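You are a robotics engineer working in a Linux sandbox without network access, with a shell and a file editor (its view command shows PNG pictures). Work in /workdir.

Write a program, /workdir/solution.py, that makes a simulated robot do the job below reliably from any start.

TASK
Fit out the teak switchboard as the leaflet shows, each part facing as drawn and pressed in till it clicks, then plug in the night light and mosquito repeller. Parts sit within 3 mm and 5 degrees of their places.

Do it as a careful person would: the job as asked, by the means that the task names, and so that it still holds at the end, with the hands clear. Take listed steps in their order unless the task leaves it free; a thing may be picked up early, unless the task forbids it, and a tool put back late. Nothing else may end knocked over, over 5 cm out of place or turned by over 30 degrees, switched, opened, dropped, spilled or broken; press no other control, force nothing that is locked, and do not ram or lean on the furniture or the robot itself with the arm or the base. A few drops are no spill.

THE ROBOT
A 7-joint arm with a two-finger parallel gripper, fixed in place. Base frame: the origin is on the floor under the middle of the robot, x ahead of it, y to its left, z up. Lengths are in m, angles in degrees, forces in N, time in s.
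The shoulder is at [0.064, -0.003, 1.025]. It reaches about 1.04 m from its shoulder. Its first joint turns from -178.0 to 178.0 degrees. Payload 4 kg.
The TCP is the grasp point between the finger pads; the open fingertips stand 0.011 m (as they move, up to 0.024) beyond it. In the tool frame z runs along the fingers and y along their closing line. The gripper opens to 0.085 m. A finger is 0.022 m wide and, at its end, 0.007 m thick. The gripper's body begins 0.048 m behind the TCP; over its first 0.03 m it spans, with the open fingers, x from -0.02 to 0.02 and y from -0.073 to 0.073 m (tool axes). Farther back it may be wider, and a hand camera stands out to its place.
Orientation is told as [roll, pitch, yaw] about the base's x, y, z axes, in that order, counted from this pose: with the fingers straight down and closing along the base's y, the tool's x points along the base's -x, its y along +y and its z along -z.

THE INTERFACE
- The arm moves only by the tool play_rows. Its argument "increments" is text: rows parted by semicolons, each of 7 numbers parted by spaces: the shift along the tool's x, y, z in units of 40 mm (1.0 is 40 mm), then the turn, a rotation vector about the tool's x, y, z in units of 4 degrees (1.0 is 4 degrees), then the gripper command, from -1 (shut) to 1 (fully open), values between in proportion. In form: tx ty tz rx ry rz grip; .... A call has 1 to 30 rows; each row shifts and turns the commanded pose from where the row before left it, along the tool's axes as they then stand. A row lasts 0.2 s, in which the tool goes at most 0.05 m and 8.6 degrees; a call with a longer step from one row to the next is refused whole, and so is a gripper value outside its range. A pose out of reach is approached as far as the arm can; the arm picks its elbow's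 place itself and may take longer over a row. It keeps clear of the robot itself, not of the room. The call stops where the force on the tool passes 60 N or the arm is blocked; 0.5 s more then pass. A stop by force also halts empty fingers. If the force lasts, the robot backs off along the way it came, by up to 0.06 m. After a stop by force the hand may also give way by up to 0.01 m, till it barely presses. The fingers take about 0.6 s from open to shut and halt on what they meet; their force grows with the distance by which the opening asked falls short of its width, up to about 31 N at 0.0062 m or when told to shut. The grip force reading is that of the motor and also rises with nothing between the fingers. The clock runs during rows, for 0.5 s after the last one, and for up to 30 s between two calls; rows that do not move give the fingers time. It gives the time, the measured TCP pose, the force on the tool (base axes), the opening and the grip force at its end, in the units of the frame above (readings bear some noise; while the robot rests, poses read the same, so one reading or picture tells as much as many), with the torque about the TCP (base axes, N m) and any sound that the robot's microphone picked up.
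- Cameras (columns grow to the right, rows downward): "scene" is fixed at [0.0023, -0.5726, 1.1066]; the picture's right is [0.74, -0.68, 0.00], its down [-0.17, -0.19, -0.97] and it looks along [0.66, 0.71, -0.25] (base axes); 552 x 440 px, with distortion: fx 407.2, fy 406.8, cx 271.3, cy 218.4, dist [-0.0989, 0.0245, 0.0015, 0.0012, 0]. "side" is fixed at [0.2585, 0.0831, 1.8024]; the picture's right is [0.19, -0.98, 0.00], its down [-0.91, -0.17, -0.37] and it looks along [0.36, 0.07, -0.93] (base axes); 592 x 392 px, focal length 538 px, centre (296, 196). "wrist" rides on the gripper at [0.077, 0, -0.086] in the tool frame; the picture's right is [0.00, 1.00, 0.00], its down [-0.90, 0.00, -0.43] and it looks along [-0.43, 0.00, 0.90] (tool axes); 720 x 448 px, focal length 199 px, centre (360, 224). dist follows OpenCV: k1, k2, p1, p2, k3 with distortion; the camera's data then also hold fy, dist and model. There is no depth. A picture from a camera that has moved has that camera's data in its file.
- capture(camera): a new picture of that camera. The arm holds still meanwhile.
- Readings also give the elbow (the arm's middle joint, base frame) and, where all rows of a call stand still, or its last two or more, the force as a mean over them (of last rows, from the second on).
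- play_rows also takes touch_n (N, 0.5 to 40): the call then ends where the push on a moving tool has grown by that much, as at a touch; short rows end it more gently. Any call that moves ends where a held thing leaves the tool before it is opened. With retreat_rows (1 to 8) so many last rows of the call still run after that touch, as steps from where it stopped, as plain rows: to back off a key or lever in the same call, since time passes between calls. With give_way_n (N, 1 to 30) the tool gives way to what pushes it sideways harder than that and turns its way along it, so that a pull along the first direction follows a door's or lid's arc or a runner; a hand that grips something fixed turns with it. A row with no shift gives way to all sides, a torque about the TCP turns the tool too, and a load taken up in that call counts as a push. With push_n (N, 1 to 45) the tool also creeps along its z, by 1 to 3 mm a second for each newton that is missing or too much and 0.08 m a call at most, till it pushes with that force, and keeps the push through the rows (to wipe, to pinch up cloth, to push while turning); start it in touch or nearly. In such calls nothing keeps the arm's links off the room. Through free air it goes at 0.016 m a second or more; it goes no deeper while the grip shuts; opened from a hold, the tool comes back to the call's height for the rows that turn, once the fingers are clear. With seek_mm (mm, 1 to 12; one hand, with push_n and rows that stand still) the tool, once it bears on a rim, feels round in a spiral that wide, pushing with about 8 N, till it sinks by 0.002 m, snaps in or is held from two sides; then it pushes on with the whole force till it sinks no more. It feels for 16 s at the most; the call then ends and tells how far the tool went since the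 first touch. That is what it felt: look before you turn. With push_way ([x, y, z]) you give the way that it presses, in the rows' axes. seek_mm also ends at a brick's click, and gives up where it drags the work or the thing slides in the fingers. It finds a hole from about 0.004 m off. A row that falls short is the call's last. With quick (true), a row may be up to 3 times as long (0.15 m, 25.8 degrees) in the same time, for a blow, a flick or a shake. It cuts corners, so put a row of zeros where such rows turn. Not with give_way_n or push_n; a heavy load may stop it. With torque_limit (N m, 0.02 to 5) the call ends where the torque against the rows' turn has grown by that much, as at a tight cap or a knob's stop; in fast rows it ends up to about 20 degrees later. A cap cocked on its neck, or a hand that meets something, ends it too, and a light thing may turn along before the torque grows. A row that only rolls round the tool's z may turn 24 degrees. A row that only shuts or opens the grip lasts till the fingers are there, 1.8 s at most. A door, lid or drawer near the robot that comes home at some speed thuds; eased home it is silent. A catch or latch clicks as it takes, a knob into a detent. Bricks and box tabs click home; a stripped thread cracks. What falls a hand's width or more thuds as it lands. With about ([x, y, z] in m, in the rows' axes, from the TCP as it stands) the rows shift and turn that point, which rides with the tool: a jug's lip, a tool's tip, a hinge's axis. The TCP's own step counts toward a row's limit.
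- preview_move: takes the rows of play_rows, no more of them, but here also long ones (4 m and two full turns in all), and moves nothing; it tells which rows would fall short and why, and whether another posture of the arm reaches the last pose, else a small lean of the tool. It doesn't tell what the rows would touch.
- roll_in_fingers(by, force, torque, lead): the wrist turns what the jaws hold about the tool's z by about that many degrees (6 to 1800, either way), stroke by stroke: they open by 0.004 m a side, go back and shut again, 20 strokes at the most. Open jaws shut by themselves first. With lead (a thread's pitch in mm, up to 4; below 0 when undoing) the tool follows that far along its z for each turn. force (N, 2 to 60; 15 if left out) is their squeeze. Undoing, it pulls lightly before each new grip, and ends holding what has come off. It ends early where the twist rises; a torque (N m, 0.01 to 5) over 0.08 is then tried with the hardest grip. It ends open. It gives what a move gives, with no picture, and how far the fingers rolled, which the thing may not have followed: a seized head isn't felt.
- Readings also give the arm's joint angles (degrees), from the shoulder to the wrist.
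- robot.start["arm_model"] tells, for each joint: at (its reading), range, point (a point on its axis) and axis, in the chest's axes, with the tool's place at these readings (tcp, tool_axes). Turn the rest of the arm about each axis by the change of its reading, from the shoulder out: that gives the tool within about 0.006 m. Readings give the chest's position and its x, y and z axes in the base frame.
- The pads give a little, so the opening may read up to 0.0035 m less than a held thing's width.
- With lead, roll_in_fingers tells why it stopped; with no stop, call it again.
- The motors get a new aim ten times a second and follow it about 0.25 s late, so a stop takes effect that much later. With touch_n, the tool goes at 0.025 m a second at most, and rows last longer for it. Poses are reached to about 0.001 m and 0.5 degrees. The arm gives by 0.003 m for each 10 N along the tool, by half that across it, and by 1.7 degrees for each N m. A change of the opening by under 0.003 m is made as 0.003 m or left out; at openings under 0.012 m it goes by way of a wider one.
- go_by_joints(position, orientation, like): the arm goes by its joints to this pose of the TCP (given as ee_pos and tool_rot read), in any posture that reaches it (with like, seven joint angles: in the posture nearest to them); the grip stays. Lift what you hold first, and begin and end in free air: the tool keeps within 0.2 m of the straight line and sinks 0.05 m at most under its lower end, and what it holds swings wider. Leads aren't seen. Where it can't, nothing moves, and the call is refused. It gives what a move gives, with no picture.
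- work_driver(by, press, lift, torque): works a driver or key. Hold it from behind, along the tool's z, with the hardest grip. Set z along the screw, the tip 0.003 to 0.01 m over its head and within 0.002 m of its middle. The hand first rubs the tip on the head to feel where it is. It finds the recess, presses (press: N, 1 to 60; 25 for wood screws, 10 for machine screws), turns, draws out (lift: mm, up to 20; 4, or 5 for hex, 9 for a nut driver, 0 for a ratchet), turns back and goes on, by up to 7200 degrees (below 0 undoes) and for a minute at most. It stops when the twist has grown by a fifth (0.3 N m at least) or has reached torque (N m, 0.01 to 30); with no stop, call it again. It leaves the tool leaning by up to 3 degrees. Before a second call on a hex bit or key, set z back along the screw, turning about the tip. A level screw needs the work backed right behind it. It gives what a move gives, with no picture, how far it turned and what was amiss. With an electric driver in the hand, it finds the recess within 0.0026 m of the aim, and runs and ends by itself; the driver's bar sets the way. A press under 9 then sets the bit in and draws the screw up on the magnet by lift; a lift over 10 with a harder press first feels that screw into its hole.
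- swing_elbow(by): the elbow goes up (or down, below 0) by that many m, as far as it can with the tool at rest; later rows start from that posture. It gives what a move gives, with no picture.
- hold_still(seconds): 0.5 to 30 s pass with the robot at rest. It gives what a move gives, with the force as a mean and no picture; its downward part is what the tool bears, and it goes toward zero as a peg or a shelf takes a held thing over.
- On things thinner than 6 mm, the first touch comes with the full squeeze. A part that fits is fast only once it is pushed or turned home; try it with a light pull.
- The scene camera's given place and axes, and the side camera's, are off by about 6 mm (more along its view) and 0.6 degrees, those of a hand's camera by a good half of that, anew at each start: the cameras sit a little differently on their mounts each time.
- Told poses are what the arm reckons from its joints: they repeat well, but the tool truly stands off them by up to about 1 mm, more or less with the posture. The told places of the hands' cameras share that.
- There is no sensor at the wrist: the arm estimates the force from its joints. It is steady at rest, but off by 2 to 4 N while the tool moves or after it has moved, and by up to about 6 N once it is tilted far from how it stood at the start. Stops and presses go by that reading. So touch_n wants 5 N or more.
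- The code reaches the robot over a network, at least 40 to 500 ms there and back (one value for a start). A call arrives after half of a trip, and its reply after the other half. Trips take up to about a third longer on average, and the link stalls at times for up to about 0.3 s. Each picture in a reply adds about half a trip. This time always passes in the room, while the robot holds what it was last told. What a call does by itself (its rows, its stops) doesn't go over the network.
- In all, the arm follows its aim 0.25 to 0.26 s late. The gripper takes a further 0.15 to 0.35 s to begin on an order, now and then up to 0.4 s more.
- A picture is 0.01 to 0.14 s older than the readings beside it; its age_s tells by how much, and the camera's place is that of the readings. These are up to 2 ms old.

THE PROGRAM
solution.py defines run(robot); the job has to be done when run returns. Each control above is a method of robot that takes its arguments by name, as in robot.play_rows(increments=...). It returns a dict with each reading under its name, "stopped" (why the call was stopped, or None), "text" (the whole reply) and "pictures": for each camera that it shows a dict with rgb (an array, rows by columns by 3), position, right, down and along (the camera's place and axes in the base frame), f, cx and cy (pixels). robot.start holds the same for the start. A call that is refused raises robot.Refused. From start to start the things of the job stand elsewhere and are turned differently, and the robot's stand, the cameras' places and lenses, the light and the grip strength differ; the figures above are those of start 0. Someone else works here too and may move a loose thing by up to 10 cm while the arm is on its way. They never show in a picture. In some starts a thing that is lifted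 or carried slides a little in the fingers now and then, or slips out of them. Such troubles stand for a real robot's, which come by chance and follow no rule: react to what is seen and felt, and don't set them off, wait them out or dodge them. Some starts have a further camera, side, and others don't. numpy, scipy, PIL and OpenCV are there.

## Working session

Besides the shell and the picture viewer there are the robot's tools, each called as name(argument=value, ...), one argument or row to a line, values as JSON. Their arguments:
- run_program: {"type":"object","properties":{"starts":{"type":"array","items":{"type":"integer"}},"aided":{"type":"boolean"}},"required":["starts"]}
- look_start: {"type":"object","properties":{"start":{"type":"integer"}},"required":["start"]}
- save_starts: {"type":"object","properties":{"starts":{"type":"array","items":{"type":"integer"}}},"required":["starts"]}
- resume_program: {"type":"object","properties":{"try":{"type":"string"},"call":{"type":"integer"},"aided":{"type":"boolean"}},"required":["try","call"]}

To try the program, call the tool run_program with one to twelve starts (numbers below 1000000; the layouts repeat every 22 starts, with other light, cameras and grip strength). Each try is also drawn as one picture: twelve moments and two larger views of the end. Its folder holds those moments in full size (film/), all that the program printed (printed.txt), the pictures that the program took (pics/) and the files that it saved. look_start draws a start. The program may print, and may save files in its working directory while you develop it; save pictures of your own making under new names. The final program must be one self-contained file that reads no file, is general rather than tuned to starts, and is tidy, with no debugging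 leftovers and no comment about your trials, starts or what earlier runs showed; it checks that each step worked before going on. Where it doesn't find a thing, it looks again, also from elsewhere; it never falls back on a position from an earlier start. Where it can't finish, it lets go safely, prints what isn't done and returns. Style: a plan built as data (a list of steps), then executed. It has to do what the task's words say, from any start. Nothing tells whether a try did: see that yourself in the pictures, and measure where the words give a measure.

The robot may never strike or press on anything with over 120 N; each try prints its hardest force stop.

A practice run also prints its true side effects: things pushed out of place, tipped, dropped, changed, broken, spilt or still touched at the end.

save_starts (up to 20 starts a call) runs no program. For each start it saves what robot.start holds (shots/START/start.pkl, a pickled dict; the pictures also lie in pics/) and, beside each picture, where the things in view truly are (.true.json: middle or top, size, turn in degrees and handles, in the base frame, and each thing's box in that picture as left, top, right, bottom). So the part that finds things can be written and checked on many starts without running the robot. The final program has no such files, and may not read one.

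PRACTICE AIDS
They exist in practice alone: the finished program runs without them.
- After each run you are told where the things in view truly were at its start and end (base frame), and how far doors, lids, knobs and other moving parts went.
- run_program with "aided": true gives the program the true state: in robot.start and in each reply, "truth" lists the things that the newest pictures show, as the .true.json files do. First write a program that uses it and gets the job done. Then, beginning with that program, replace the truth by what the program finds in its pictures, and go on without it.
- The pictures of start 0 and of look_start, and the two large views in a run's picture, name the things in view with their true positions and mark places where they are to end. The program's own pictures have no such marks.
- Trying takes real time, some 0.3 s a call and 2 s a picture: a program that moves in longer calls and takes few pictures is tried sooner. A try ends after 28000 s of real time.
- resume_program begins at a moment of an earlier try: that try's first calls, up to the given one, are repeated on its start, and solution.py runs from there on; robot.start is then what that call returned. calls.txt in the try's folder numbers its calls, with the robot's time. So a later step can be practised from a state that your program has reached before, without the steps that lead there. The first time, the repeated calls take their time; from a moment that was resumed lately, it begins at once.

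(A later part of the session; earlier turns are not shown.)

```bash
cd /workdir && ls && cat b.sh && cat res.txt && cat dev_res.py dev_x.py && wc -l src/*.py
```

```text
an2.py
ana.py
b.sh
bak
cal.pkl
col.pkl
col.py
col2.py
dev_collect.py
dev_ins.py
dev_log.py
dev_res.py
dev_x.py
dev_y.py
dim0.py
dim1.py
dim2.py
dim3.py
dv.py
ed.py
grid.py
gt.pkl
gt.py
leaf.py
lib.py
pics
res.txt
rp.py
runs
shots
solution.py
src
start0
t1.py
t10.py
t11.py
t12.py
t2.py
t20.py
t21.py
t22.py
t23.py
t24.py
t25.py
t26.py
t27.py
t28.py
t29.py
t3.py
t30.py
t31.py
t32.py
t33.py
t34.py
t35.py
t36.py
t37.py
t38.py
t39.py
t4.py
t40.py
t41.py
t42.py
t43.py
t44.py
t45.py
t5.py
t50.py
t51.py
t52.py
t53.py
t54.py
t55.py
t56.py
t57.py
t58.py
t59.py
t6.py
t60.py
t61.py
t62.py
t63.py
t7.py
t70.py
t71.py
t72.py
t73.py
t74.py
t75.py
t76.py
t77.py
t78.py
t79.py
t8.py
t9.py
tab.py
v
#!/bin/bash
cd /workdir; cat src/[0-9]*.py > solution.py; for f in "$@"; do cat $f >> solution.py; done; python3 -c "import solution" && rm -f log.txt
030_start216 91

def restore(robot,path):
    d,error,mat,place,kin,grip,opening=pickle.load(open(path,'rb'))
    L=Fitter.__new__(Fitter); L.__dict__.update(d); L.steps={s.part:s for s in PLAN}; cam=Camera.__new__(Camera); cam.error,cam.place,cam.doubt,cam.table=error,place,1.2,colour_table(mat); L.camera=cam
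    mk=lambda t:t and Thing(t[0],MODELS[t[0]],t[1])
    L.loose=[mk(t) for t in d['loose']]; L.held=mk(d['held']); sol=list(CASE.solids)
    for st in PLAN[:len(PLAN)-len(d['wanted'])]: sol+=[s.moved(np.array([SLOT_X[st.slot-1] if st.slot else 0,0,st.fitting.level])*MM) for s in MODELS[st.part].solids]
    L.board=Thing('board',Model(sol),d['board'][1])
    a=L.arm=Arm.__new__(Arm); a.robot=Spy(robot); a.kinematics=Kinematics.__new__(Kinematics); a.kinematics.__dict__.update(kin); a.grip=grip; a.clicked=False
    a.take(robot.hold_still(seconds=0.5)); return L
def run(robot):
    import glob
    n=int(open('/workdir/res.txt').read().split()[1]); r=open('/workdir/res.txt').read().split()[0]
    L=restore(robot,f'/workdir/runs/{r}/st/{n:04d}.pkl'); L.oriented=True
    try:
        for st in PLAN[len(PLAN)-len(L.wanted):]: L.carry_out(st)
    except Trouble as t: print('stopped',t)
    except Exception: log(traceback.format_exc())
    L.stand_clear(); log('END')
   95 src/00_head.py
   62 src/10_solid.py
   51 src/12_colour.py
  148 src/15_models.py
  538 src/20_vision.py
  164 src/30_arm.py
  236 src/40_plan.py
  241 src/50_look.py
  280 src/60_job.py
 1815 total
```

```bash
cd /workdir && cat src/60_job.py
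```

```text
# ---------------------------------------------------------------- the work

# A seat's level over the case's top; then, as heights over the seat: where the part meets the mouth, below which it
# has surely found its way in, and up to which it may be let go before it is pressed home. All in mm.
Fitting = namedtuple("Fitting", "level entry inside slack")
Press = namedtuple("Press", "x opening top")
Step = namedtuple("Step", "part slot fitting presses")

# Where to try for the seat's mouth, in mm along the pads (the less certain way) and along their closing line.
FEELING_ABOUT = ((0, 0), (0, 0), (1.7, 0), (-1.7, 0), (0, 1.5), (0, -1.5), (3.4, 0), (-3.4, 0))


class Fitter(Lookout):
    """Fetches the parts and fits them."""

    def __init__(self, robot, plan):
        super().__init__(robot, [step.part for step in plan])
        self.steps = {step.part: step for step in plan}
        self.failed, self.grasp, self.taken_at, self.pressings = [], None, None, 0

    def seat(self, step):
        return self.board.pose @ pose(np.array([SLOT_X[step.slot - 1] if step.slot else 0, 0, step.fitting.level]) * MM)

    def offset(self, step, at):
        """How a part's pose differs from its seat: the shift (mm) along the board's axes and the angle."""
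        seat = self.seat(step)
        angles = [np.degrees(np.arccos(at[2, 2].clip(-1, 1)))] * (step.part == CAP)
        angles += [apart(seat @ same, at)[1] for same in MODELS[step.part].same]
        return apply(inverse(seat), at[:3, 3]) / MM, min(angles)

    def planner(self, name, *but):
        return Planner(self.arm.kinematics, name, self.bench, self.firm(), [t for t in self.loose if t not in but])

    def present_grasp(self):
        return Grasps([(inverse(self.held.pose), *self.grasp[1:])])

    def pick(self, part, views, grasp):
        """Look once more from just over the part, take it and lift it."""
        arm, (hold, width, opening, _) = self.arm, grasp
        tool = part.pose @ hold
        self.failed.append(tool)
        up = way_out(tool)
        self.travel(shifted(tool, 0.045 * up))
        view, others = self.snap(), self.things(part)
        if not still_there(part, [view], others):
            raise self.miss(part)
        self.renew(part, fit(part, [*views, view], others, spread(2, 3), reaches=(3, 2)))
        part = self.loose[0]
        tool, obstacles = part.pose @ hold, Obstacles(others)
        roomy = [more for more in (0.008, 0.004) if opening + more < 0.085
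                 and obstacles.gaps(tool[None], hand_room(width, opening + more), 0.05 * up)[0] > 1.5 * MM]
        arm.open_to(opening + max(roomy, default=0))
        arm.glide(shifted(tool, 0.03 * up), tool, step=4 * MM, touch_n=9)
        if apart(arm.tool, tool)[0] > 3 * MM:
            arm.glide(shifted(tool, 0.05 * up))
            raise Trouble(f"the fingers met something on their way to the {part.name}")
        arm.open_to(0)
        if not width - 7 * MM < arm.opening < width + 3 * MM:
            arm.open_to(opening)
            arm.glide(shifted(tool, 0.05 * up))
            raise Trouble(f"the fingers missed the {part.name}")
        self.failed.pop()
        self.loose.remove(part)
        hold = hold @ pose(apply(inverse(tool), arm.tool[:3, 3]) * [1, 0, 1])
        self.held, self.grasp, self.taken_at = part.at(inverse(hold)), (hold, *grasp[1:]), part.pose
        arm.glide(shifted(arm.tool, 0.02 * up), shifted(arm.tool, 0.05 * up), step=0.01)

    def look_at_held(self):
        """See how the held part sits in the fingers. Returns it as it is in the room, and the view."""
        name, view = self.held.name, self.snap()
        if self.arm.opening < self.grasp[1] - 9 * MM:
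            self.held, self.stale = None, True
            raise Trouble(f"the {name} slipped out of the fingers")
        guesses = [self.held.at(view.tool @ at) for at in (inverse(self.grasp[0]), self.held.pose)]
        part = fit_held(guesses, view, [self.board])[0]
        self.held = part.at(inverse(view.tool) @ part.pose)
        view.cover(part)
        return part, view

    def let_go(self):
        arm, part = self.arm, self.held.at(self.arm.tool @ self.held.pose)
        arm.open_to(self.grasp[2] - MM)
        self.held = None
        self.loose.insert(0, part)
        arm.glide(shifted(arm.tool, 0.05 * way_out(arm.tool)), step=0.012)
        return part

    def lay_down(self, place):
        """Set the held part on the mat until it touches, and let go."""
        self.travel(shifted(place, 0.04 * Z) @ inverse(self.held.pose))
        part, view = self.look_at_held()
        self.check_neighbours(part.middle, [view])
        if self.planner(part.name).costs(self.present_grasp(), shifted(place, 5 * MM * Z), leeway=15)[0] == np.inf:
            lowest = [apply(at, part.model.points)[:, 2].min() for at in (place, part.pose)]
            place = shifted(part.pose, Z * (lowest[0] - lowest[1]))
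        self.arm.glide(*(shifted(place, Z * up) @ inverse(self.held.pose) for up in (0.025, -6 * MM)),
                       step=4 * MM, rest=0, touch_n=6)
        return self.let_go()

    def make_room(self, part):
        """Carry off a neighbour that hems a part in; tell whether there was one that could be taken."""
        def cost_without(other):
            return self.planner(part.name, part, other).costs(grasps_of(part.name), part.pose).min()

        near = [t for t in self.loose if t.name != FRAME and 0 < np.linalg.norm(t.middle - part.middle) < 0.09]
        for other in sorted(near, key=cost_without):
            other, views, _ = self.inspect(other)
            step, planner = self.steps[other.name], self.planner(other.name, other)
            move = planner.fetch(other, self.seat(step), step.fitting.slack, self.failed, direct=False)
            if not planner.is_cramped(other, move):
                self.pick(other, views, move.grasp)
                self.lay_down(move.place)
                return True
        return False

    def release_height(self, step, seated):
        """How high (mm) over its seat the part, as it is held, has to be let go for the hand to touch nothing."""
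        planner, grasp = self.planner(step.part), self.present_grasp()
        heights = np.arange(min(step.fitting.slack + 2, step.fitting.inside - 0.5) + 1)
        costs = [planner.costs(grasp, shifted(seated, Z * height * MM), 47, 18)[0] + 0.25 * height for height in heights]
        if min(costs) == np.inf:
            raise Trouble(f"the {step.part} has shifted too far in the fingers")
        return heights[np.argmin(costs)]

    def line_up(self, step, same, aside, board):
        """Hold the part just over its seat's mouth, lined up by sight. Returns the pose it is to go down to."""
        views = []
        for attempt in range(4):
            part, view = self.look_at_held()
            views, self.board = [*views, view], board
            if not self.follow_board(views):
                self.stale = True
                raise Trouble("the switchboard is not where it was")
            seated = shifted(self.seat(step) @ same, turn(Z, heading_of(view.tool[:3, 1]) - 90) @ [*aside, 0] * MM)
            lowest = shifted(seated, Z * self.release_height(step, self.seat(step) @ same) * MM)
            over = shifted(seated, Z * (step.fitting.entry + 5) * MM)
            if attempt and abs(apply(over, part.model.points) - apply(part.pose, part.model.points))[:, :2].max() < 0.6 * MM:
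                break
            self.arm.settle(over @ inverse(self.held.pose))
        return lowest

    def insert(self, step, place):
        """Let the held part into its seat as far as the fingers can go with it, and let go."""
        arm, (_, entry, inside, _), board = self.arm, step.fitting, self.board
        same = min(MODELS[step.part].same, key=lambda T: apart(self.seat(step) @ T, place)[1])
        self.travel(shifted(place, Z * (entry + 18) * MM) @ inverse(self.held.pose))
        for aside in FEELING_ABOUT:
            lowest = self.line_up(step, same, aside, board)
            over, release, arm.clicked, self.pressings = arm.tool, self.offset(step, lowest)[0][2], False, 0
            for _ in range(3):
                arm.glide(shifted(lowest, -4 * MM * Z) @ inverse(self.held.pose), step=2 * MM, rest=0, touch_n=11)
                height = self.offset(step, arm.tool @ self.held.pose)[0][2]
                if not max(release, inside - 1.5) < height < entry - 2.5:
                    break
            if arm.clicked or height < inside:
                if not arm.clicked and (release < 0.5 or not step.presses):
                    arm.glide(shifted(arm.tool, -0.035 * Z), step=2 * MM, rest=0, touch_n=30)
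                return self.let_go()
            arm.glide(over, step=5 * MM)
        raise Trouble(f"the {step.part} does not go in")

    def press_home(self, step, part):
        """Press on the part with the fingertips until it clicks, harder if need be, and feel that it is all the way in."""
        self.pressings += 1
        for force, press in itertools.product((28, 40), step.presses):
            spot = self.seat(step) @ pose(np.array([press.x, 0, press.top]) * MM)
            height = self.touch(spot, press.opening * MM, (step.fitting.entry + 4) * MM, force)
            part.pose = shifted(part.pose, Z * (spot[2, 3] - press.top * MM + max(height, 0) - part.pose[2, 3]))
            if self.arm.clicked:
                break
        if abs(height) > (3.5 if self.arm.clicked else 1.5) * MM:
            raise Trouble(f"the {step.part} is not home")

    def shows_seated(self, step, part):
        """Whether a new picture shows the part in its seat."""
        views = [self.snap()]
        self.follow_board(views)
        return still_there(part.at(self.seat(step)), views, self.things(part))

    def book(self, step, part):
        """From now on count the part as a piece of the board."""
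        by = apply(inverse(self.board.pose), self.seat(step)[:3, 3])
        self.board.model = Model(self.board.model.solids + [solid.moved(by) for solid in part.model.solids])
        self.loose.remove(part)
        self.wanted.remove(step.part)

    def advance(self, step, part):
        """Bring a part one move nearer to its seat. Returns it once it is seen to be home."""
        arm, (part, views, sure) = self.arm, self.inspect(part)
        shift, angle = self.offset(step, part.pose)
        started = np.hypot(*shift[:2]) < 3 and shift[2] < step.fitting.inside + 1.5 and angle < 8
        if started and shift[2] < (3 if arm.clicked else 1.5) and (self.pressings or arm.clicked):
            return part
        arm.clicked &= started
        if not arm.clicked and (not started or self.pressings > 1 or not step.presses):
            planner = self.planner(step.part, part)
            move = planner.fetch(part, self.seat(step), step.fitting.slack * (not started), self.failed, sure)
            if planner.is_cramped(part, move) and self.make_room(part):
                return None
            if not move.grasp:
                self.loose.sort(key=lambda thing: thing is part)
                raise Trouble(f"there is no room to take the {step.part}")
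            self.pick(part, views, move.grasp)
            if not move.final:
                self.lay_down(move.place)
                return None
            part = self.insert(step, move.place)
        if step.presses and (not arm.clicked or self.offset(step, part.pose)[0][2] > 3):
            self.press_home(step, part)
        if not (arm.clicked or step.presses) or not self.shows_seated(step, part):
            raise Trouble(f"the {step.part} may not be home")
        return part

    def free_hand(self):
        """Put down whatever the hand still holds: at a free spot, or else where it came from."""
        if self.held:
            step = self.steps[self.held.name]
            move = self.planner(step.part).choose(self.present_grasp(), np.zeros(1), self.seat(step),
                                                  step.fitting.slack, self.arm.tool @ self.held.pose, direct=False)
            self.lay_down(move.place if move.grasp else self.taken_at)

    def carry_out(self, step):
        troubles, self.pressings, self.arm.clicked = 0, 0, False
        for _ in range(16):
            try:
                if not self.oriented:
                    self.get_bearings()
                self.free_hand()
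                if self.stale or not self.known(step.part):
                    self.survey(step.part, (0, -40, 40, -70, 20)[troubles % 5], afresh=troubles > 2)
                if not self.known(step.part):
                    raise Trouble(f"the {step.part} is nowhere to be seen")
                fitted = self.advance(step, self.known(step.part)[0])
                if fitted:
                    return self.book(step, fitted)
            except Trouble as trouble:
                print(f"{step.part}: {trouble}")
                troubles += 1
                self.stale |= troubles % 3 == 0
        raise Trouble(f"the {step.part} could not be fitted")

    def stand_clear(self):
        """Set down what the hand may still hold, and raise it."""
        if self.held:
            with suppress(Trouble):
                self.lay_down(self.taken_at)
        self.arm.open_to(0.085)
        self.arm.glide(self.arm.kinematics.raised(self.arm.tool, max(self.arm.tool[2, 3] + 0.03, 1.0)))


# ---------------------------------------------------------------- the plan

MODULE, RIM, KNOB = Fitting(0, 20, 14.5, 10), Fitting(0, 18, 8, 0), Fitting(16, 11, 5.5, 2)
FUSE, LAMP, PLUG = Fitting(16, 14, 8.5, 8), Fitting(16, 14, 8.5, 0), Fitting(16, 14, 8.5, 4)
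PLAN = [
    *(Step("rocker", slot, MODULE, [Press(0, 39, 16)]) for slot in (3, 4, 6, 8)),
    Step("fuse module", 1, MODULE, [Press(0, 33, 16)]),
    Step("indicator", 2, MODULE, [Press(0, 34, 16)]),
    Step("fan regulator", 5, MODULE, [Press(0, 33, 16)]),
    Step("two-pin socket", 7, MODULE, [Press(0, 33, 16)]),
    Step("three-pin socket", 9, MODULE, [Press(0, 33, 16)]),
    Step(FRAME, None, RIM, [Press(x, 49, 12) for x in (0, -110, 110)]),
    Step(CAP, 5, KNOB, [Press(0, 13, 18)]),
    Step("fuse carrier", 1, FUSE, [Press(0, 20, 24)]),
    Step("night light", 7, LAMP, []),
    Step("mosquito repeller", 9, PLUG, [Press(0, 13, 36)]),
]


def run(robot):
    fitter, to_do = Fitter(robot, PLAN), list(PLAN)
    try:
        while to_do:
            fitter.carry_out(to_do[0])
            to_do.pop(0)
    except Trouble as trouble:
        print(f"Stopped: {trouble}. Not done: {', '.join(step.part for step in to_do)}.")
    fitter.stand_clear()
```

```bash
cd /workdir && ls runs/030_start216/st | tr '\n' ' ' | head -c 600; echo; sed -n 1,60p runs/030_start216/log.txt | cut -c1-200; echo "030_start216 101" > res.txt; ./b.sh dev_log.py dev_res.py dev_x.py; cat dev_log.py
```

```text
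0003.pkl 0005.pkl 0007.pkl 0009.pkl 0012.pkl 0014.pkl 0022.pkl 0024.pkl 0026.pkl 0028.pkl 0030.pkl 0032.pkl 0035.pkl 0037.pkl 0039.pkl 0041.pkl 0043.pkl 0045.pkl 0047.pkl 0049.pkl 0052.pkl 0057.pkl 0061.pkl 0065.pkl 0067.pkl 0069.pkl 0071.pkl 0073.pkl 0075.pkl 0077.pkl 0079.pkl 0081.pkl 0083.pkl 0085.pkl 0087.pkl 0089.pkl 0091.pkl 0094.pkl 0099.pkl 0101.pkl 0106.pkl 0112.pkl 0117.pkl 0119.pkl 0124.pkl 0132.pkl 0134.pkl 0136.pkl 0138.pkl 0140.pkl 0142.pkl 0144.pkl 0146.pkl 0148.pkl 0150.pkl 0152.pkl 0154.pkl 0156.pkl 0158.pkl 0162.pkl 0164.pkl 0166.pkl 0168.pkl 0174.pkl 0180.pkl 0184.pkl 0186.p
  14    46 learn [-0.  -0.9  4.3  0.1 -0.2  0.5] 0.96
  19    64 touch 0.4
  49   122 learn [-0.  -0.2  4.3  0.3 -0.2  0.5] 0.89
  49   122 bearings [-0.  -0.2  4.3  0.3 -0.2  0.5] [616.9  39.8 790.6]  bench [-0.3  0.1 -0.   0.   0.  -0. ] 14
  61   188     lead 12.3 share 0.75
  61   188 TROUBLE the fan regulator is not where it was
  91   253     board True [0.3 0.4 0.2]
  91   253 survey {'afresh': False} 14 14
 101   301     lead 12.4 share 0.72
 101   301 inspect rocker [-284.  -69.  -32.] moved [0.4 0.9]  True
 101   301 plan 57.9 w 45 c 0.4 y [-0.  1.  0.] 30 > 60 stage [ 380. -120.  -24.] ptilt 0
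 109   349 TROUBLE the fingers met something on their way to the rocker
 119   372     lead 12.1 share 0.81
 119   372 inspect rocker [-284.  -69.  -32.] moved [0.3 0.5]  True
 119   372 plan 64.2 w 38 c 0.8 y [-0.  1.  0.] 1 > 4 stage [ 380. -120.  -33.] ptilt 86
 127   417 TROUBLE the fingers met something on their way to the rocker
 158   485     board True [-0.  -0.   0.1]
 158   485 survey {'afresh': True} 14 14
 166   536     lead 23.0 share 0.84
 166   536 inspect rocker [254. -49. -32.] moved [0.6 0.8]  True
 166   536 plan 17.9 w 45 c 0.3 y [-0.  1.  0.] 8 > 6 stage [280. -60. -33.] ptilt 86
 172   564 picked 45.1 refit [ 0.  -0.1 -0.  -0.1  0.2 -0.2] short [-0.5 -0.  -0.1]
 174   570     held d [0.4 0.3 0.4] [0.5 1.1 0.2] true d [] sh 0.87 
 177   578 let go [280.6 -60.4 -31.8  86.5 -50.7  93.6] False
 186   597     lead 35.1 share 0.75
 186   597 inspect rocker [280. -60. -32.] moved [0.2 4.3]  True
 186   597 plan 10.0 w 45 c 0.5 y [ 0. -1.  0.] 50 > 40 final [ 0. -0.  6.] ptilt 0
 194   618 picked 45.1 refit [-0.  -0.  -0.1 -0.1  0.2  0. ] short [-0.   0.  -0.3]
 198   627     held d [-2.9  0.   4.3] [-0.1 -6.7  0.2] true d [] sh 0.9 
 198   627     board True [-0.  -0.4 -0. ]
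 202   636     held d [-2.4  0.   3.7] [ 0.2 -6.   0.2] true d [] sh 0.89 
 202   636     board True [ 0.1 -0.4 -0. ]
 206   646     held d [-2.3  0.   3.7] [-0.2 -5.5  0. ] true d [] sh 0.92 
 206   646     board True [ 0.  -0.3 -0. ]
 206   646       off [0. 0. 4.] 0.0
 207   650       off [-0.6 -0.1  5.6] 0.5
 209   654 let go [-76.6  -0.1   5.6   0.2   0.3   0.3] False
 215   668   heard snap
 216   669 touch 0.1
 217   669     board True [ 0.7 -0.7  0. ]
 217   669 FITTED rocker  real 1001 cpu 272 pics 72
 228   698     lead 6.4 share 0.68
 228   698 inspect rocker [ 23.  74. -32.] moved [0.8 1.5]  True
 228   698 plan 18.0 w 45 c 0.3 y [0. 1. 0.] 10 > 14 stage [ 300. -140.  -33.] ptilt 86
 236   730 picked 44.9 refit [-0.1  0.1  0.   0.  -0.1  0.3] short [-0.2  0.   0.6]
 240   738     held d [-0.4 -0.   1.9] [0.1 5.  0.3] true d [] sh 0.95 
 243   746 let go [ 299.  -139.1  -33.5  -44.6  -77.4  -47.7] False
 254   769     lead 38.1 share 0.77
 254   769 inspect rocker [ 300. -139.  -32.] moved [1.1 2.9]  True
 254   769 plan 10.3 w 45 c 0.8 y [ 0. -1.  0.] 49 > 40 final [ 0.  0. 10.] ptilt 0
 262   790 picked 45.1 refit [-0.   0.  -0.1  0.1  0.1  0.1] short [-0.5  0.  -0.2]
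 266   800     held d [-0.1 -0.1 -0. ] [-0.9 -0.1 -0.1] true d [] sh 0.89 
 266   800     board True [ 0.  -0.6  0. ]
 270   810     held d [-1.9  0.1  2. ] [-0.3 -1.6  0.5] true d [] sh 0.92 
 270   810     board True [ 0.1 -0.5 -0. ]
 274   820     held d [-1.7  0.1  1.8] [-0.2 -1.5  0.5] true d [] sh 0.91 
 274   820     board True [ 0.1 -0.4 -0. ]
 274   820       off [ 0.  0. 11.] 0.0
 275   824       off [ 0.3 -0.4 20. ] 0.4
 277   825     held d [-0.2 -0.1 -0. ] [-0.8 -0.2  0.2] true d [] sh 0.91 

# ---- DEV ONLY
import pickle,time,os,traceback,functools
np.set_printoptions(suppress=True,linewidth=200,precision=1)
LOG=open('log.txt','w'); ST=dict(n=0,t=0,truth=[],t0=time.time(),views=[],pics=0)
def log(*a): print(f"{ST['n']:4d} {ST['t']:5.0f}",*a,file=LOG,flush=True)
def tw(T): return (to_twist(T)*[1e3,1e3,1e3,57.3,57.3,57.3]).round(1)
KEY={'rocker':'rocker','fuse module':'fuse module','indicator':'indicator','fan regulator':'fan','two-pin socket':'two-pin','three-pin socket':'three-pin','cover frame':'cover','regulator cap':'regulator cap','fuse carrier':'porcelain','night light':'night','mosquito repeller':'mosq','board':'teak'}
def err(th):
    c=[t for t in ST['truth'] if t['name'].startswith(KEY[th.name])]
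    if not c: return ''
    m=th.middle if th.name!='board' else apply(th.pose,CASE.middle)
    t=min(c,key=lambda t:np.linalg.norm(t['centre']-m))
    return f"ERR {((m-t['centre'])*1e3).round(1)} tilt {np.degrees(np.arccos(np.clip(th.pose[2,2],-1,1))):.1f}/{t['tilt']} yaw {heading_of(th.pose[:3,0]):.1f}/{t['yaw']}"
class Spy:
    def __init__(s,r): s.r,s.start,s.Refused=r,r.start,r.Refused
    def __getattr__(s,name):
        f=getattr(s.r,name)
        def g(**k):
            ST['n']+=1
            try: r=f(**k)
            except s.Refused as e: log('REFUSED',name,e); raise
            ST['t']=r.get('time_s',ST['t'])
            if name=='capture': ST['truth']=r.get('truth',[]); ST['pics']+=1
            if r.get('heard'): log('  heard',r['heard'])
            if r.get('stopped') and 'as much as was asked' not in r['stopped']: log('  STOP',name,r['stopped'][:150],r.get('contact_force'))
            if name=='go_by_joints': log('  swing',np.round(k['like']),np.round(r['joint angles']))
            return r
        return g
def hook(cls,name,after):
    f=getattr(cls,name)
    def g(self,*a,**k):
        r=f(self,*a,**k); after(self,r,*a,**k); return r
    setattr(cls,name,g)
def tilt(T): return round(np.degrees(np.arccos(np.clip(-T[2,2],-1,1))))
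hook(Lookout,'get_bearings',lambda s,r:log('bearings',tw(s.camera.error),s.board.pose[:3,3]*1e3,err(s.board),'bench',tw(inverse(s.board.pose)@s.bench),len(s.loose)))
hook(Lookout,'learn',lambda s,r,v,c:log('learn',tw(c[1]),round(c[2],2)))
hook(Lookout,'survey',lambda s,r,*a,**k:log('survey',k,len(s.loose),len(s.wanted)))
hook(Lookout,'inspect',lambda s,r,p:log('inspect',p.name,(apply(inverse(s.bench),r[0].middle)*1e3).round(),'moved',np.round(np.multiply(apart(p.pose,r[0].pose),[1e3,1]),1),err(r[0]),r[2]))
hook(Lookout,'touch',lambda s,r,*a:log('touch',round(r*1e3,1)))
hook(Lookout,'follow_board',lambda s,r,v:log('    board',r,tw(inverse(s.bench)@s.board.pose)[[0,1,5]]))
hook(Planner,'fetch',lambda s,m,p,seat,*a:m.grasp and log('plan',round(m.cost,1),'w',round(m.grasp[1]*1e3),'c',round(m.grasp[3],1),'y',m.grasp[0][:3,1],tilt(p.pose@m.grasp[0]),'>',tilt(m.place@m.grasp[0]),'final' if m.final else 'stage',(apply(inverse(seat if m.final else s.bench),m.place[:3,3])*1e3).round(),'ptilt',180-tilt(m.place)))
hook(Fitter,'pick',lambda s,r,p,v,g:log('picked',round(s.arm.opening*1e3,1),'refit',tw(inverse(p.pose)@s.taken_at),'short',(s.held.pose-inverse(g[0]))[:3,3]*1e3))
hook(Fitter,'let_go',lambda s,r:log('let go',tw(inverse(s.board.pose)@r.pose),s.arm.clicked))
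hook(Fitter,'book',lambda s,r,st,p:log('FITTED',st.part,err(p.at(s.seat(st))),'real',round(time.time()-ST['t0']),'cpu',round(time.process_time()),'pics',ST['pics']))
_fh=fit_held
def fit_held(g,view,b):
    r,sh=_fh(g,view,b); c=inverse(view.tool); part=g[0]
    t=[t for t in ST['truth'] if t['name'].startswith(KEY[r.name])]; t=t and min(t,key=lambda t:np.linalg.norm(t['centre']-r.middle))
    log('    held d',(apply(c,r.middle)-apply(c,part.middle))*1e3,tw(c@r.pose@inverse(part.pose)@view.tool)[3:],'true d',t and (apply(c,t['centre'])-apply(c,part.middle))*1e3,'sh',round(sh,2),err(r)); return r,sh
_id=identify
def identify(part,views,others):
    r=_id(part,views,others); log('    lead',round(r[1]*1e5,1),'share',r[0] and round(outline_share(r[0],views,others),2)); return r
_off=Fitter.offset
def offset(s,st,at):
    r=_off(s,st,at)
    if np.linalg.norm(r[0])<35: log('      off',r[0],round(r[1],1))
    return r
Fitter.offset=offset
_init=Trouble.__init__
def tinit(s,*a): log('TROUBLE',*a); _init(s,*a)
Trouble.__init__=tinit
def dump(s,name):
    d={k:v for k,v in s.__dict__.items() if k not in('arm','camera','steps')}
    def plain(t): return t and (t.name,t.pose)
    d.update(board=plain(s.board),loose=[plain(t) for t in s.loose],held=plain(s.held))
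    d['truth']=ST['truth']; d['tool']=s.arm.tool
    pickle.dump((d,s.camera.error,ST.get('mat'),s.camera.place,s.arm.kinematics.__dict__,s.arm.grip,s.arm.opening),open(name,'wb'))
_ct=colour_table
def colour_table(m,*a): ST['mat']=m; return _ct(m,*a)
_snap=Lookout.snap
def snap(s):
    os.makedirs('st',exist_ok=True); v=_snap(s); dump(s,f"st/{ST['n']:04d}.pkl"); return v
Lookout.snap=snap
_run=run
def run(robot):
    try: _run(Spy(robot))
    except Exception: log(traceback.format_exc()); raise
    finally: log('END real',round(time.time()-ST['t0']),'cpu',round(time.process_time()),'pics',ST['pics'])
hook(Fitter,'make_room',lambda s,r,p:log('TROUBLE(made room)',p.name,r))
```

resume_program(
  try="030_start216",
  call=101,
)

```text
start 216: the program ran to its end; ended at 396 s after 22 calls; force stops 0; side effects: none; picture: runs/031_start216/film.png
truly, at the start (base frame, m): rocker module middle [0.511, 0.31, 0.758], turned -176.0 degrees; rocker module middle [0.549, 0.325, 0.758], turned -3.0 degrees; rocker module middle [0.568, -0.214, 0.758], turned -174.0 degrees; rocker module middle [0.691, 0.017, 0.758], turned 180.0 degrees; fuse module middle [0.601, 0.287, 0.758], turned 114.0 degrees; indicator module middle [0.52, 0.238, 0.758], turned 35.0 degrees; fan regulator module middle [0.477, 0.39, 0.77], turned -90.0 degrees; two-pin module middle [0.409, -0.091, 0.753], turned -164.0 degrees; three-pin module middle [0.435, -0.163, 0.765], turned -79.0 degrees; cover frame middle [0.487, 0.04, 0.761], turned -90.0 degrees; porcelain fuse carrier middle [0.746, 0.325, 0.758], turned 141.0 degrees; regulator cap middle [0.585, -0.362, 0.756], turned -56.0 degrees; night light middle [0.659, -0.205, 0.782], turned -90.0 degrees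; mosquito repeller middle [0.698, -0.352, 0.767], turned -172.0 degrees; teak switch case middle [0.617, 0.04, 0.769], turned -90.0 degrees; switchboard work board middle [0.597, 0.04, 0.749], turned -90.0 degrees
truly, at the end (base frame, m): rocker module middle [0.511, 0.31, 0.758], turned -176.0 degrees; rocker module middle [0.549, 0.325, 0.758], turned -3.0 degrees; rocker module middle [0.568, -0.214, 0.758], turned -174.0 degrees; rocker module middle [0.691, 0.017, 0.758], turned 180.0 degrees; fuse module middle [0.601, 0.287, 0.758], turned 114.0 degrees; indicator module middle [0.52, 0.238, 0.758], turned 35.0 degrees; fan regulator module middle [0.559, 0.385, 0.77], turned -93.0 degrees; two-pin module middle [0.409, -0.091, 0.753], turned -164.0 degrees; three-pin module middle [0.435, -0.163, 0.765], turned -79.0 degrees; cover frame middle [0.487, 0.04, 0.761], turned -90.0 degrees; porcelain fuse carrier middle [0.746, 0.325, 0.758], turned 141.0 degrees; regulator cap middle [0.585, -0.362, 0.756], turned -56.0 degrees; night light middle [0.659, -0.205, 0.782], turned -90.0 degrees; mosquito repeller middle [0.698, -0.352, 0.767], turned -172.0 degrees; teak switch case middle [0.617, 0.04, 0.769], turned -90.0 degrees; switchboard work board middle [0.597, 0.04, 0.749], turned -90.0 degrees
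```

```bash
cd /workdir && cut -c1-220 runs/031_start216/log.txt; cat runs/031_start216/printed.txt
```

```text
  12   336     lead 11.6 share 0.73
  12   336 inspect rocker [-284.  -69.  -32.] moved [0.5 0.9]  True
  12   336 plan 58.5 w 45 c 0.9 y [-0.  1.  0.] 30 > 60 stage [ 380. -120.  -24.] ptilt 0
  20   372     lead 63.0 share 0.84
  20   372 inspect fan regulator [-344.  -59.  -20.] moved [0.4 1.3]  True
  20   372 Traceback (most recent call last):
  File "solution.py", line 1911, in run
    for st in PLAN[len(PLAN)-len(L.wanted):]: L.carry_out(st)
                                              ~~~~~~~~~~~^^^^
  File "solution.py", line 1770, in carry_out
    fitted = self.advance(step, self.known(step.part)[0])
  File "solution.py", line 1735, in advance
    if planner.is_cramped(part, move) and self.make_room(part):
                                          ~~~~~~~~~~~~~~^^^^^^
  File "solution.py", line 1848, in g
    r=f(self,*a,**k); after(self,r,*a,**k); return r
  File "solution.py", line 1646, in make_room
    move = planner.fetch(other, self.seat(step), step.fitting.slack, self.failed, direct=False)
  File "solution.py", line 1848, in g
    r=f(self,*a,**k); after(self,r,*a,**k); return r
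                      ~~~~~^^^^^^^^^^^^^^^
TypeError: <lambda>() got an unexpected keyword argument 'direct'

  21   395 END
```

```bash
cd /workdir && cat src/40_plan.py
```

```text
# ---------------------------------------------------------------- room to move

def hand_room(narrow, wide):
    """Boxes (middle, half size) round the hand between two openings; all but the fingers get room to spare."""
    both = np.reshape([hand_boxes(narrow), hand_boxes(wide)], (2, -1, 3, 2)) * MM
    low, high = both[..., 0].min(0), both[..., 1].max(0)
    half = (high - low) / 2
    half[4:] += 4 * MM
    return np.stack([(low + high) / 2, half], axis=1)


class Obstacles:
    """Things as boxes."""

    def __init__(self, things):
        solids = [(thing.pose, solid) for thing in things for solid in thing.model.solids if not solid.mark]
        self.middles = np.reshape([apply(at, solid.middle) for at, solid in solids], (-1, 3))
        self.axes = np.reshape([at[:3, :3] for at, _ in solids], (-1, 3, 3))
        self.halves = np.reshape([solid.half for _, solid in solids], (-1, 3))
        self.extents = np.einsum("mij,mj->mi", abs(self.axes), self.halves)

    def gaps(self, tools, rooms, way=np.zeros(3), far=0.012):
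        """For each tool pose the least gap, up to far, that boxes riding with it leave while it goes a way."""
        rooms = np.broadcast_to(rooms, (len(tools), *rooms.shape[-3:]))
        way, gaps = np.broadcast_to(way, (len(tools), 3)) / 2, np.full(len(tools), far)
        middles = np.einsum("nij,nkj->nki", tools[:, :3, :3], rooms[:, :, 0]) + (tools[:, :3, 3] + way)[:, None]
        extents = np.einsum("nij,nkj->nki", abs(tools[:, :3, :3]), rooms[:, :, 1]) + abs(way)[:, None] + far
        for middle, axes, half, extent in zip(self.middles, self.axes, self.halves, self.extents):
            n, k = np.nonzero(np.all(abs(middles - middle) < extents + extent, axis=2))
            if len(n):
                edges = tools[n, :3, :3].transpose(0, 2, 1) @ axes
                across = np.cross(np.eye(3)[:, None], edges[:, None]).reshape(-1, 9, 3)
                normals = unit(np.concatenate([np.eye(3) + 0 * edges, edges, across + 1e-7 * Z], axis=1))
                between_middles = abs(normals @ ((middles[n, k] - middle) @ axes)[..., None])
                own = abs(normals @ edges.transpose(0, 2, 1)) @ rooms[n, k, 1, :, None]
                swept = abs(normals @ (way[n] @ axes)[..., None])
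                np.minimum.at(gaps, n, ((between_middles - own - swept)[..., 0] - abs(normals) @ half).max(1))
        return gaps


# ---------------------------------------------------------------- ways to hold and to turn a part

class Grasps:
    """Ways to hold a part: the tool's poses in the part's frame, the widths held, the openings to come with."""

    def __init__(self, rows):
        self.rows = rows
        self.poses, self.widths, self.openings, self.costs = map(np.array, zip(*rows))
        pairs = list(zip(self.widths.round(4), self.openings.round(4)))
        rooms = {pair: hand_room(*pair) for pair in set(pairs)}
        self.rooms = np.array([rooms[pair] for pair in pairs])


FINGER_PLAY = 9 * MM
PLANE = np.array(list(itertools.product(range(-31, 32, 2), [0], range(-41, 24, 2)))) * MM


def pinches(model, anchor, rotation, offsets):
    """For fingertips at some offsets from an anchor point: the tool's pose, the width held, the opening to come
    with, the area pinched flat, how far the two contacts lie out of line, and their distance from the anchor."""
    solids, reliefs = [solid for solid in model.solids if not solid.mark], []
    for eye in (10 * Y, -10 * Y):
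        nearness = cast(solids, anchor + rotation @ eye, (PLANE - eye) @ rotation.T)[1]
        reliefs.append(10 - 10 / np.maximum(nearness, 0.5))
    points = (model.points - anchor) @ rotation
    for tip in offsets:
        beyond = np.maximum(abs(PLANE[:, 0] - tip[0]) - 11 * MM, PLANE[:, 2] - tip[2])
        inner, standing, outer = (np.array([r[beyond < by * MM].max() for r in reliefs]) for by in (-2.9, 0.1, 2.1))
        if inner.min() > 0 and np.all(outer - inner < 2.5 * MM) and tip[2] - points[:, 2].min() < 0.06:
            left, right = ((beyond < 0.1 * MM) & (r > top - 0.7 * MM) for r, top in zip(reliefs, standing))
            width, middle = standing.sum(), (standing[0] - standing[1]) / 2
            skew = np.linalg.norm(PLANE[left, None] - PLANE[right], axis=2).min()
            yield (pose(anchor + rotation @ (tip + middle * Y - fingertip(width) * Z), rotation), width,
                   2 * abs(points[:, 1] - middle).max() + FINGER_PLAY, np.sum(left & right) * (2 * MM) ** 2, skew,
                   np.linalg.norm(PLANE[left].mean(0) + PLANE[right].mean(0)) / 2)


@cache
def grasps_of(name, rough=False):
    """Grasps square on a part's sides; or rough ones, askew or end to end, that will do to move it."""
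    model, rows = MODELS[name], []
    if name == FRAME:
        width = 2 * model.high[1]
        return Grasps([(pose([side * 52 * MM, 0, fingertip(width) + height * MM], aim(90 - 90 * side)), width,
                        width + FINGER_PLAY, 0.2 * height) for side in (1, -1) for height in (2.5, 4.5)])
    anchors = [s.middle for s in model.solids if s.half.min() > 3.9 * MM and s.rounding < 10 * MM]
    offsets = np.array(list(itertools.product((-6, 0, 6), [0], (-4, -1, 1.2, 3.2, 5.2, 8, 11)))) * MM
    square = [(Y, aim(0)), (X, aim(90))]
    ways = [(axis, R @ turn(X, by)) for axis, R in square for by in (-24, -12, 12, 24)] + [(Z, turn(X, 90))]
    for (axis, R), anchor, angle in itertools.product(ways if rough else square, anchors, range(0, 360, 15 if rough else 10)):
        rows += pinches(model, anchor, turn(axis, angle) @ R, offsets)
    flipped, found = pose(rotation=turn(Z, 180)), []
    for tool, width, opening, area, skew, lever in rows:
        if opening < 0.08 and (skew < 0.3 * width if rough else area > 70 * MM ** 2):
            cost = 4 * ramp(area / MM ** 2, 280, 40) + lever / (8 * MM) + 12 * skew / width
            found += [(tool, width, opening, cost), (tool @ flipped, width, opening, cost)]
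    return Grasps(found)


# A way to lay a part down: its pose when it is let go, the pose that it then takes, and a cost for the doubt in that.
Rest = namedtuple("Rest", "place result cost")


def resting(model, rotation):
    """The pose of a model that is so turned and lies on the plane z = 0, about the origin."""
    return pose(-rotation @ model.middle * [1, 1, 0] - Z * (model.points @ rotation[2]).min(), rotation)


@cache
def rests_of(name):
    """A part can lie on its sides or stand, but not on two pins: such a plug can be left to topple from an edge."""
    model = MODELS[name]
    centre = np.average([s.middle for s in model.solids], axis=0, weights=[s.half.prod() for s in model.solids])
    broad, pins = bool(model.high[0] > 18 * MM), sum(solid.colour == "brass" for solid in model.solids)
    lying = [max((turn(axis, tilt) for tilt in range(72, 109)), key=lambda R: ((model.points - centre) @ R[2]).min())
             for axis in [Y, -Y] + [X, -X] * broad]
    ways = [(R, R, 0) for R in lying + [np.eye(3)] * (pins != 2)]
    ways += [(R @ turn(Z, by), R, 3) for R in lying for by in (-57, 57)] * (pins == 2)
    return [Rest(resting(model, place), resting(model, result), cost) for place, result, cost in ways]


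def way_out(tools):
    """The direction nearest to straight up in which the fingers slide off a thing between them."""
    closing = tools[..., :3, 1]
    return unit(Z - closing * closing[..., 2:])


Move = namedtuple("Move", "cost grasp place final")
NO_MOVE = Move(np.inf, None, None, False)


class Planner:
    """Chooses how to take a part and where to put it: in its seat, or on the mat to be taken in another way."""

    HANDLING = 8

    def __init__(self, kinematics, name, bench, firm, loose):
        self.kinematics, self.name, self.bench, self.things = kinematics, name, bench, firm + loose
        self.firm, self.loose, self.grasps = Obstacles(firm), Obstacles(loose), grasps_of(name)

    def costs(self, grasps, at, steep=62, leeway=5):
        """What it costs to have the hand on the part at a pose, for each grasp; the hand may lean only so far."""
        tools, costs = at @ grasps.poses, np.full(len(grasps.poses), np.inf)
        tilt = np.degrees(np.arccos(-tools[:, 2, 2].clip(-1, 1)))
        chosen = np.flatnonzero((tilt < steep + leeway) & (abs(tools[:, 2, 1]) < 0.6))
        if len(chosen):
            tools, way = tools[chosen], 0.05 * way_out(tools[chosen])
            above = tools.copy()
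            above[:, :3, 3] += way
            firm, loose = (things.gaps(tools, grasps.rooms[chosen], way) / MM for things in (self.firm, self.loose))
            costs[chosen] = (grasps.costs[chosen] + 5 * (tilt[chosen] / steep) ** 3
                             + np.maximum(self.kinematics.strain(tools), self.kinematics.strain(above))
                             + np.where(firm > 0, 2 * ramp(firm, 4, 1.2) + 16 * ramp(firm, 1.2, 0), np.inf)
                             + np.where(loose > -6, 3 * ramp(loose, 8, 1) + 60 * ramp(loose, 1, -6), np.inf))
        return costs

    def may_seat_from(self, at):
        """The cap shows too little in the hand to be lined up unless it was taken upright."""
        return self.name != CAP or at[2, 2] > 0.95

    def seatings(self, grasps, seat, slack, leeway=7):
        """For each grasp the cost of seating the part and the pose at which to let go of it, up to slack too high."""
        choices = list(itertools.product(MODELS[self.name].same, np.arange(0, slack + 0.1, 2)))
        places = np.array([seat @ pose(Z * height * MM) @ same for same, height in choices])
        costs = np.array([self.costs(grasps, place, 47, leeway) + 0.25 * up for place, (_, up) in zip(places, choices)])
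        return costs.min(0), places[costs.argmin(0)]

    def stages(self, now):
        """The rests of the part at a few free spots of the mat; at need it may also be moved there just as it lies."""
        model, rests = MODELS[self.name], rests_of(self.name)
        if all(rest.result[2, :3] @ now[2, :3] < 0.9 for rest in rests):
            rests = [*rests, Rest(resting(model, now[:3, :3]), resting(model, now[:3, :3]), 12)]
        x, y = np.meshgrid(np.arange(-400, 401, 20), np.arange(-140, 101, 20))
        points = apply(self.bench, np.c_[x.ravel(), y.ravel(), np.full(x.size, MAT_Z)] * MM)
        standing = Obstacles([Thing("stands", STANDS, self.bench), *(t for t in self.things if t.name != "bench")])
        free = standing.gaps(np.array([pose(point) for point in points]), np.array([[0.03 * Z, 0.03 * Z]]), far=0.07)
        merit = np.where(free > model.radius + 4 * MM, free, -np.inf)
        reach = np.linalg.norm((points - self.kinematics.shoulder)[:, :2], axis=1)
        merit -= 0.02 * np.linalg.norm(points - now[:3, 3], axis=1) + 0.15 * abs(reach - 0.55)
        found = []
        while len(found) < 3 and merit.max() > -np.inf:
            found.append(points[merit.argmax()])
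            merit[np.linalg.norm(points - found[-1], axis=1) < 0.08] = -np.inf
        frames = [pose(point, turn(Z, heading)) for point in found for heading in range(0, 360, 30)]
        stages = [Rest(at @ rest.place, at @ rest.result, rest.cost) for at in frames for rest in rests]
        return [s for s in stages if min(np.dot(apart(now @ same, s.result), [500, 1]) for same in model.same) > 25]

    def choose(self, grasps, taking, seat, slack, now, direct=True):
        """The first move of the cheapest way to seat the part from its pose, given the cost of each grasp on it."""
        usable = np.flatnonzero(taking < taking.min() + 25)
        if not len(usable):
            return NO_MOVE
        grasps, taking, moves = Grasps([grasps.rows[k] for k in usable]), taking[usable], [NO_MOVE]
        if direct and self.may_seat_from(now):
            seating, places = self.seatings(grasps, seat, slack)
            best = (taking + seating).argmin()
            moves.append(Move(taking[best] + seating[best], grasps.rows[best], places[best], True))
        if self.name != FRAME and moves[-1].cost > taking.min() + self.HANDLING + 4:
            stages = self.stages(now)
            laying, retaking = np.zeros((2, len(stages), len(self.grasps.rows)))
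            for k, (place, result, cost) in enumerate(stages):
                retaking[k] = self.costs(self.grasps, result, leeway=1)
                laying[k] = cost + (retaking[k] if np.allclose(place, result) else self.costs(self.grasps, place, leeway=1))
            to_go = (retaking + self.seatings(self.grasps, seat, slack, leeway=4)[0]).min(1, initial=1e3)
            to_go = np.where([self.may_seat_from(stage.result) for stage in stages], to_go, 1e3)
            for _ in range(2):
                onward = (laying + to_go[:, None]).min(0, initial=1e3) + self.HANDLING
                to_go = np.minimum(to_go, (retaking + onward).min(1, initial=1e3))
            for (place, _, cost), later in zip(stages, to_go):
                total = taking + self.costs(grasps, place, leeway=1 if len(taking) > 1 else 15) + cost
                moves.append(Move(total.min() + self.HANDLING + later, grasps.rows[total.argmin()], place, False))
        return min(moves, key=lambda move: move.cost)

    def is_cramped(self, part, move):
        """Whether there is no move, or only one in which the fingers have to shove other parts aside."""
        if not move.grasp:
            return True
        tool = part.pose @ move.grasp[0]
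        return self.loose.gaps(tool[None], hand_room(*move.grasp[1:3]), 0.05 * way_out(tool))[0] < -2 * MM

    def fetch(self, part, seat, slack, failed, direct=True):
        """The best move from where a part lies; tool poses that have failed are shunned."""
        best = NO_MOVE
        for rough in (False, True):
            grasps = grasps_of(self.name, rough)
            taking = self.costs(grasps, part.pose) + 6 * rough
            for tool in failed:
                others = inverse(tool) @ part.pose @ grasps.poses
                taking += 8 * ((np.linalg.norm(others[:, :3, 3], axis=1) < 0.02) & (others[:, 2, 2] > 0.95))
            best = min(best, self.choose(grasps, taking, seat, slack, part.pose, direct and not rough),
                       key=lambda move: move.cost)
            if best.cost < np.inf and taking.min() < 8 or self.name == FRAME:
                break
        return best
```

```bash
cd /workdir && sed -i "s/hook(Planner,'fetch',lambda s,m,p,seat,\*a:/hook(Planner,'fetch',lambda s,m,p,seat,*a,**k:/" dev_log.py && ./b.sh dev_log.py dev_res.py dev_x.py && grep -c "\*\*k:m.grasp" solution.py
```

```text
1
```

resume_program(
  try="030_start216",
  call=101,
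)

```text
start 216: the program ran to its end; ended at 2276 s after 762 calls; force stops 0; side effects: none; picture: runs/032_start216/film.png
truly, at the start (base frame, m): rocker module middle [0.511, 0.31, 0.758], turned -176.0 degrees; rocker module middle [0.549, 0.325, 0.758], turned -3.0 degrees; rocker module middle [0.568, -0.214, 0.758], turned -174.0 degrees; rocker module middle [0.691, 0.017, 0.758], turned 180.0 degrees; fuse module middle [0.601, 0.287, 0.758], turned 114.0 degrees; indicator module middle [0.52, 0.238, 0.758], turned 35.0 degrees; fan regulator module middle [0.477, 0.39, 0.77], turned -90.0 degrees; two-pin module middle [0.409, -0.091, 0.753], turned -164.0 degrees; three-pin module middle [0.435, -0.163, 0.765], turned -79.0 degrees; cover frame middle [0.487, 0.04, 0.761], turned -90.0 degrees; porcelain fuse carrier middle [0.746, 0.325, 0.758], turned 141.0 degrees; regulator cap middle [0.585, -0.362, 0.756], turned -56.0 degrees; night light middle [0.659, -0.205, 0.782], turned -90.0 degrees; mosquito repeller middle [0.698, -0.352, 0.767], turned -172.0 degrees; teak switch case middle [0.617, 0.04, 0.769], turned -90.0 degrees; switchboard work board middle [0.597, 0.04, 0.749], turned -90.0 degrees
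truly, at the end (base frame, m): rocker module middle [0.618, -0.038, 0.791], turned -90.0 degrees; rocker module middle [0.618, 0.116, 0.791], turned -90.0 degrees; rocker module middle [0.618, 0.09, 0.791], turned -90.0 degrees; rocker module middle [0.618, 0.014, 0.791], turned -90.0 degrees; fuse module middle [0.618, 0.168, 0.789], turned 90.0 degrees; indicator module middle [0.618, 0.142, 0.79], turned 90.0 degrees; fan regulator module middle [0.618, 0.052, 0.794], turned -90.0 degrees; two-pin module middle [0.618, -0.012, 0.789], turned -91.0 degrees; three-pin module middle [0.618, -0.076, 0.789], turned -90.0 degrees; cover frame middle [0.618, 0.04, 0.797], turned 90.0 degrees; porcelain fuse carrier middle [0.618, 0.168, 0.812], turned 90.0 degrees; regulator cap middle [0.618, 0.052, 0.816], turned -111.0 degrees; night light middle [0.618, -0.013, 0.826], turned 89.0 degrees; mosquito repeller middle [0.618, -0.076, 0.818], turned -89.0 degrees; teak switch case middle [0.618, 0.04, 0.769], turned -90.0 degrees; switchboard work board middle [0.597, 0.04, 0.749], turned -90.0 degrees
```

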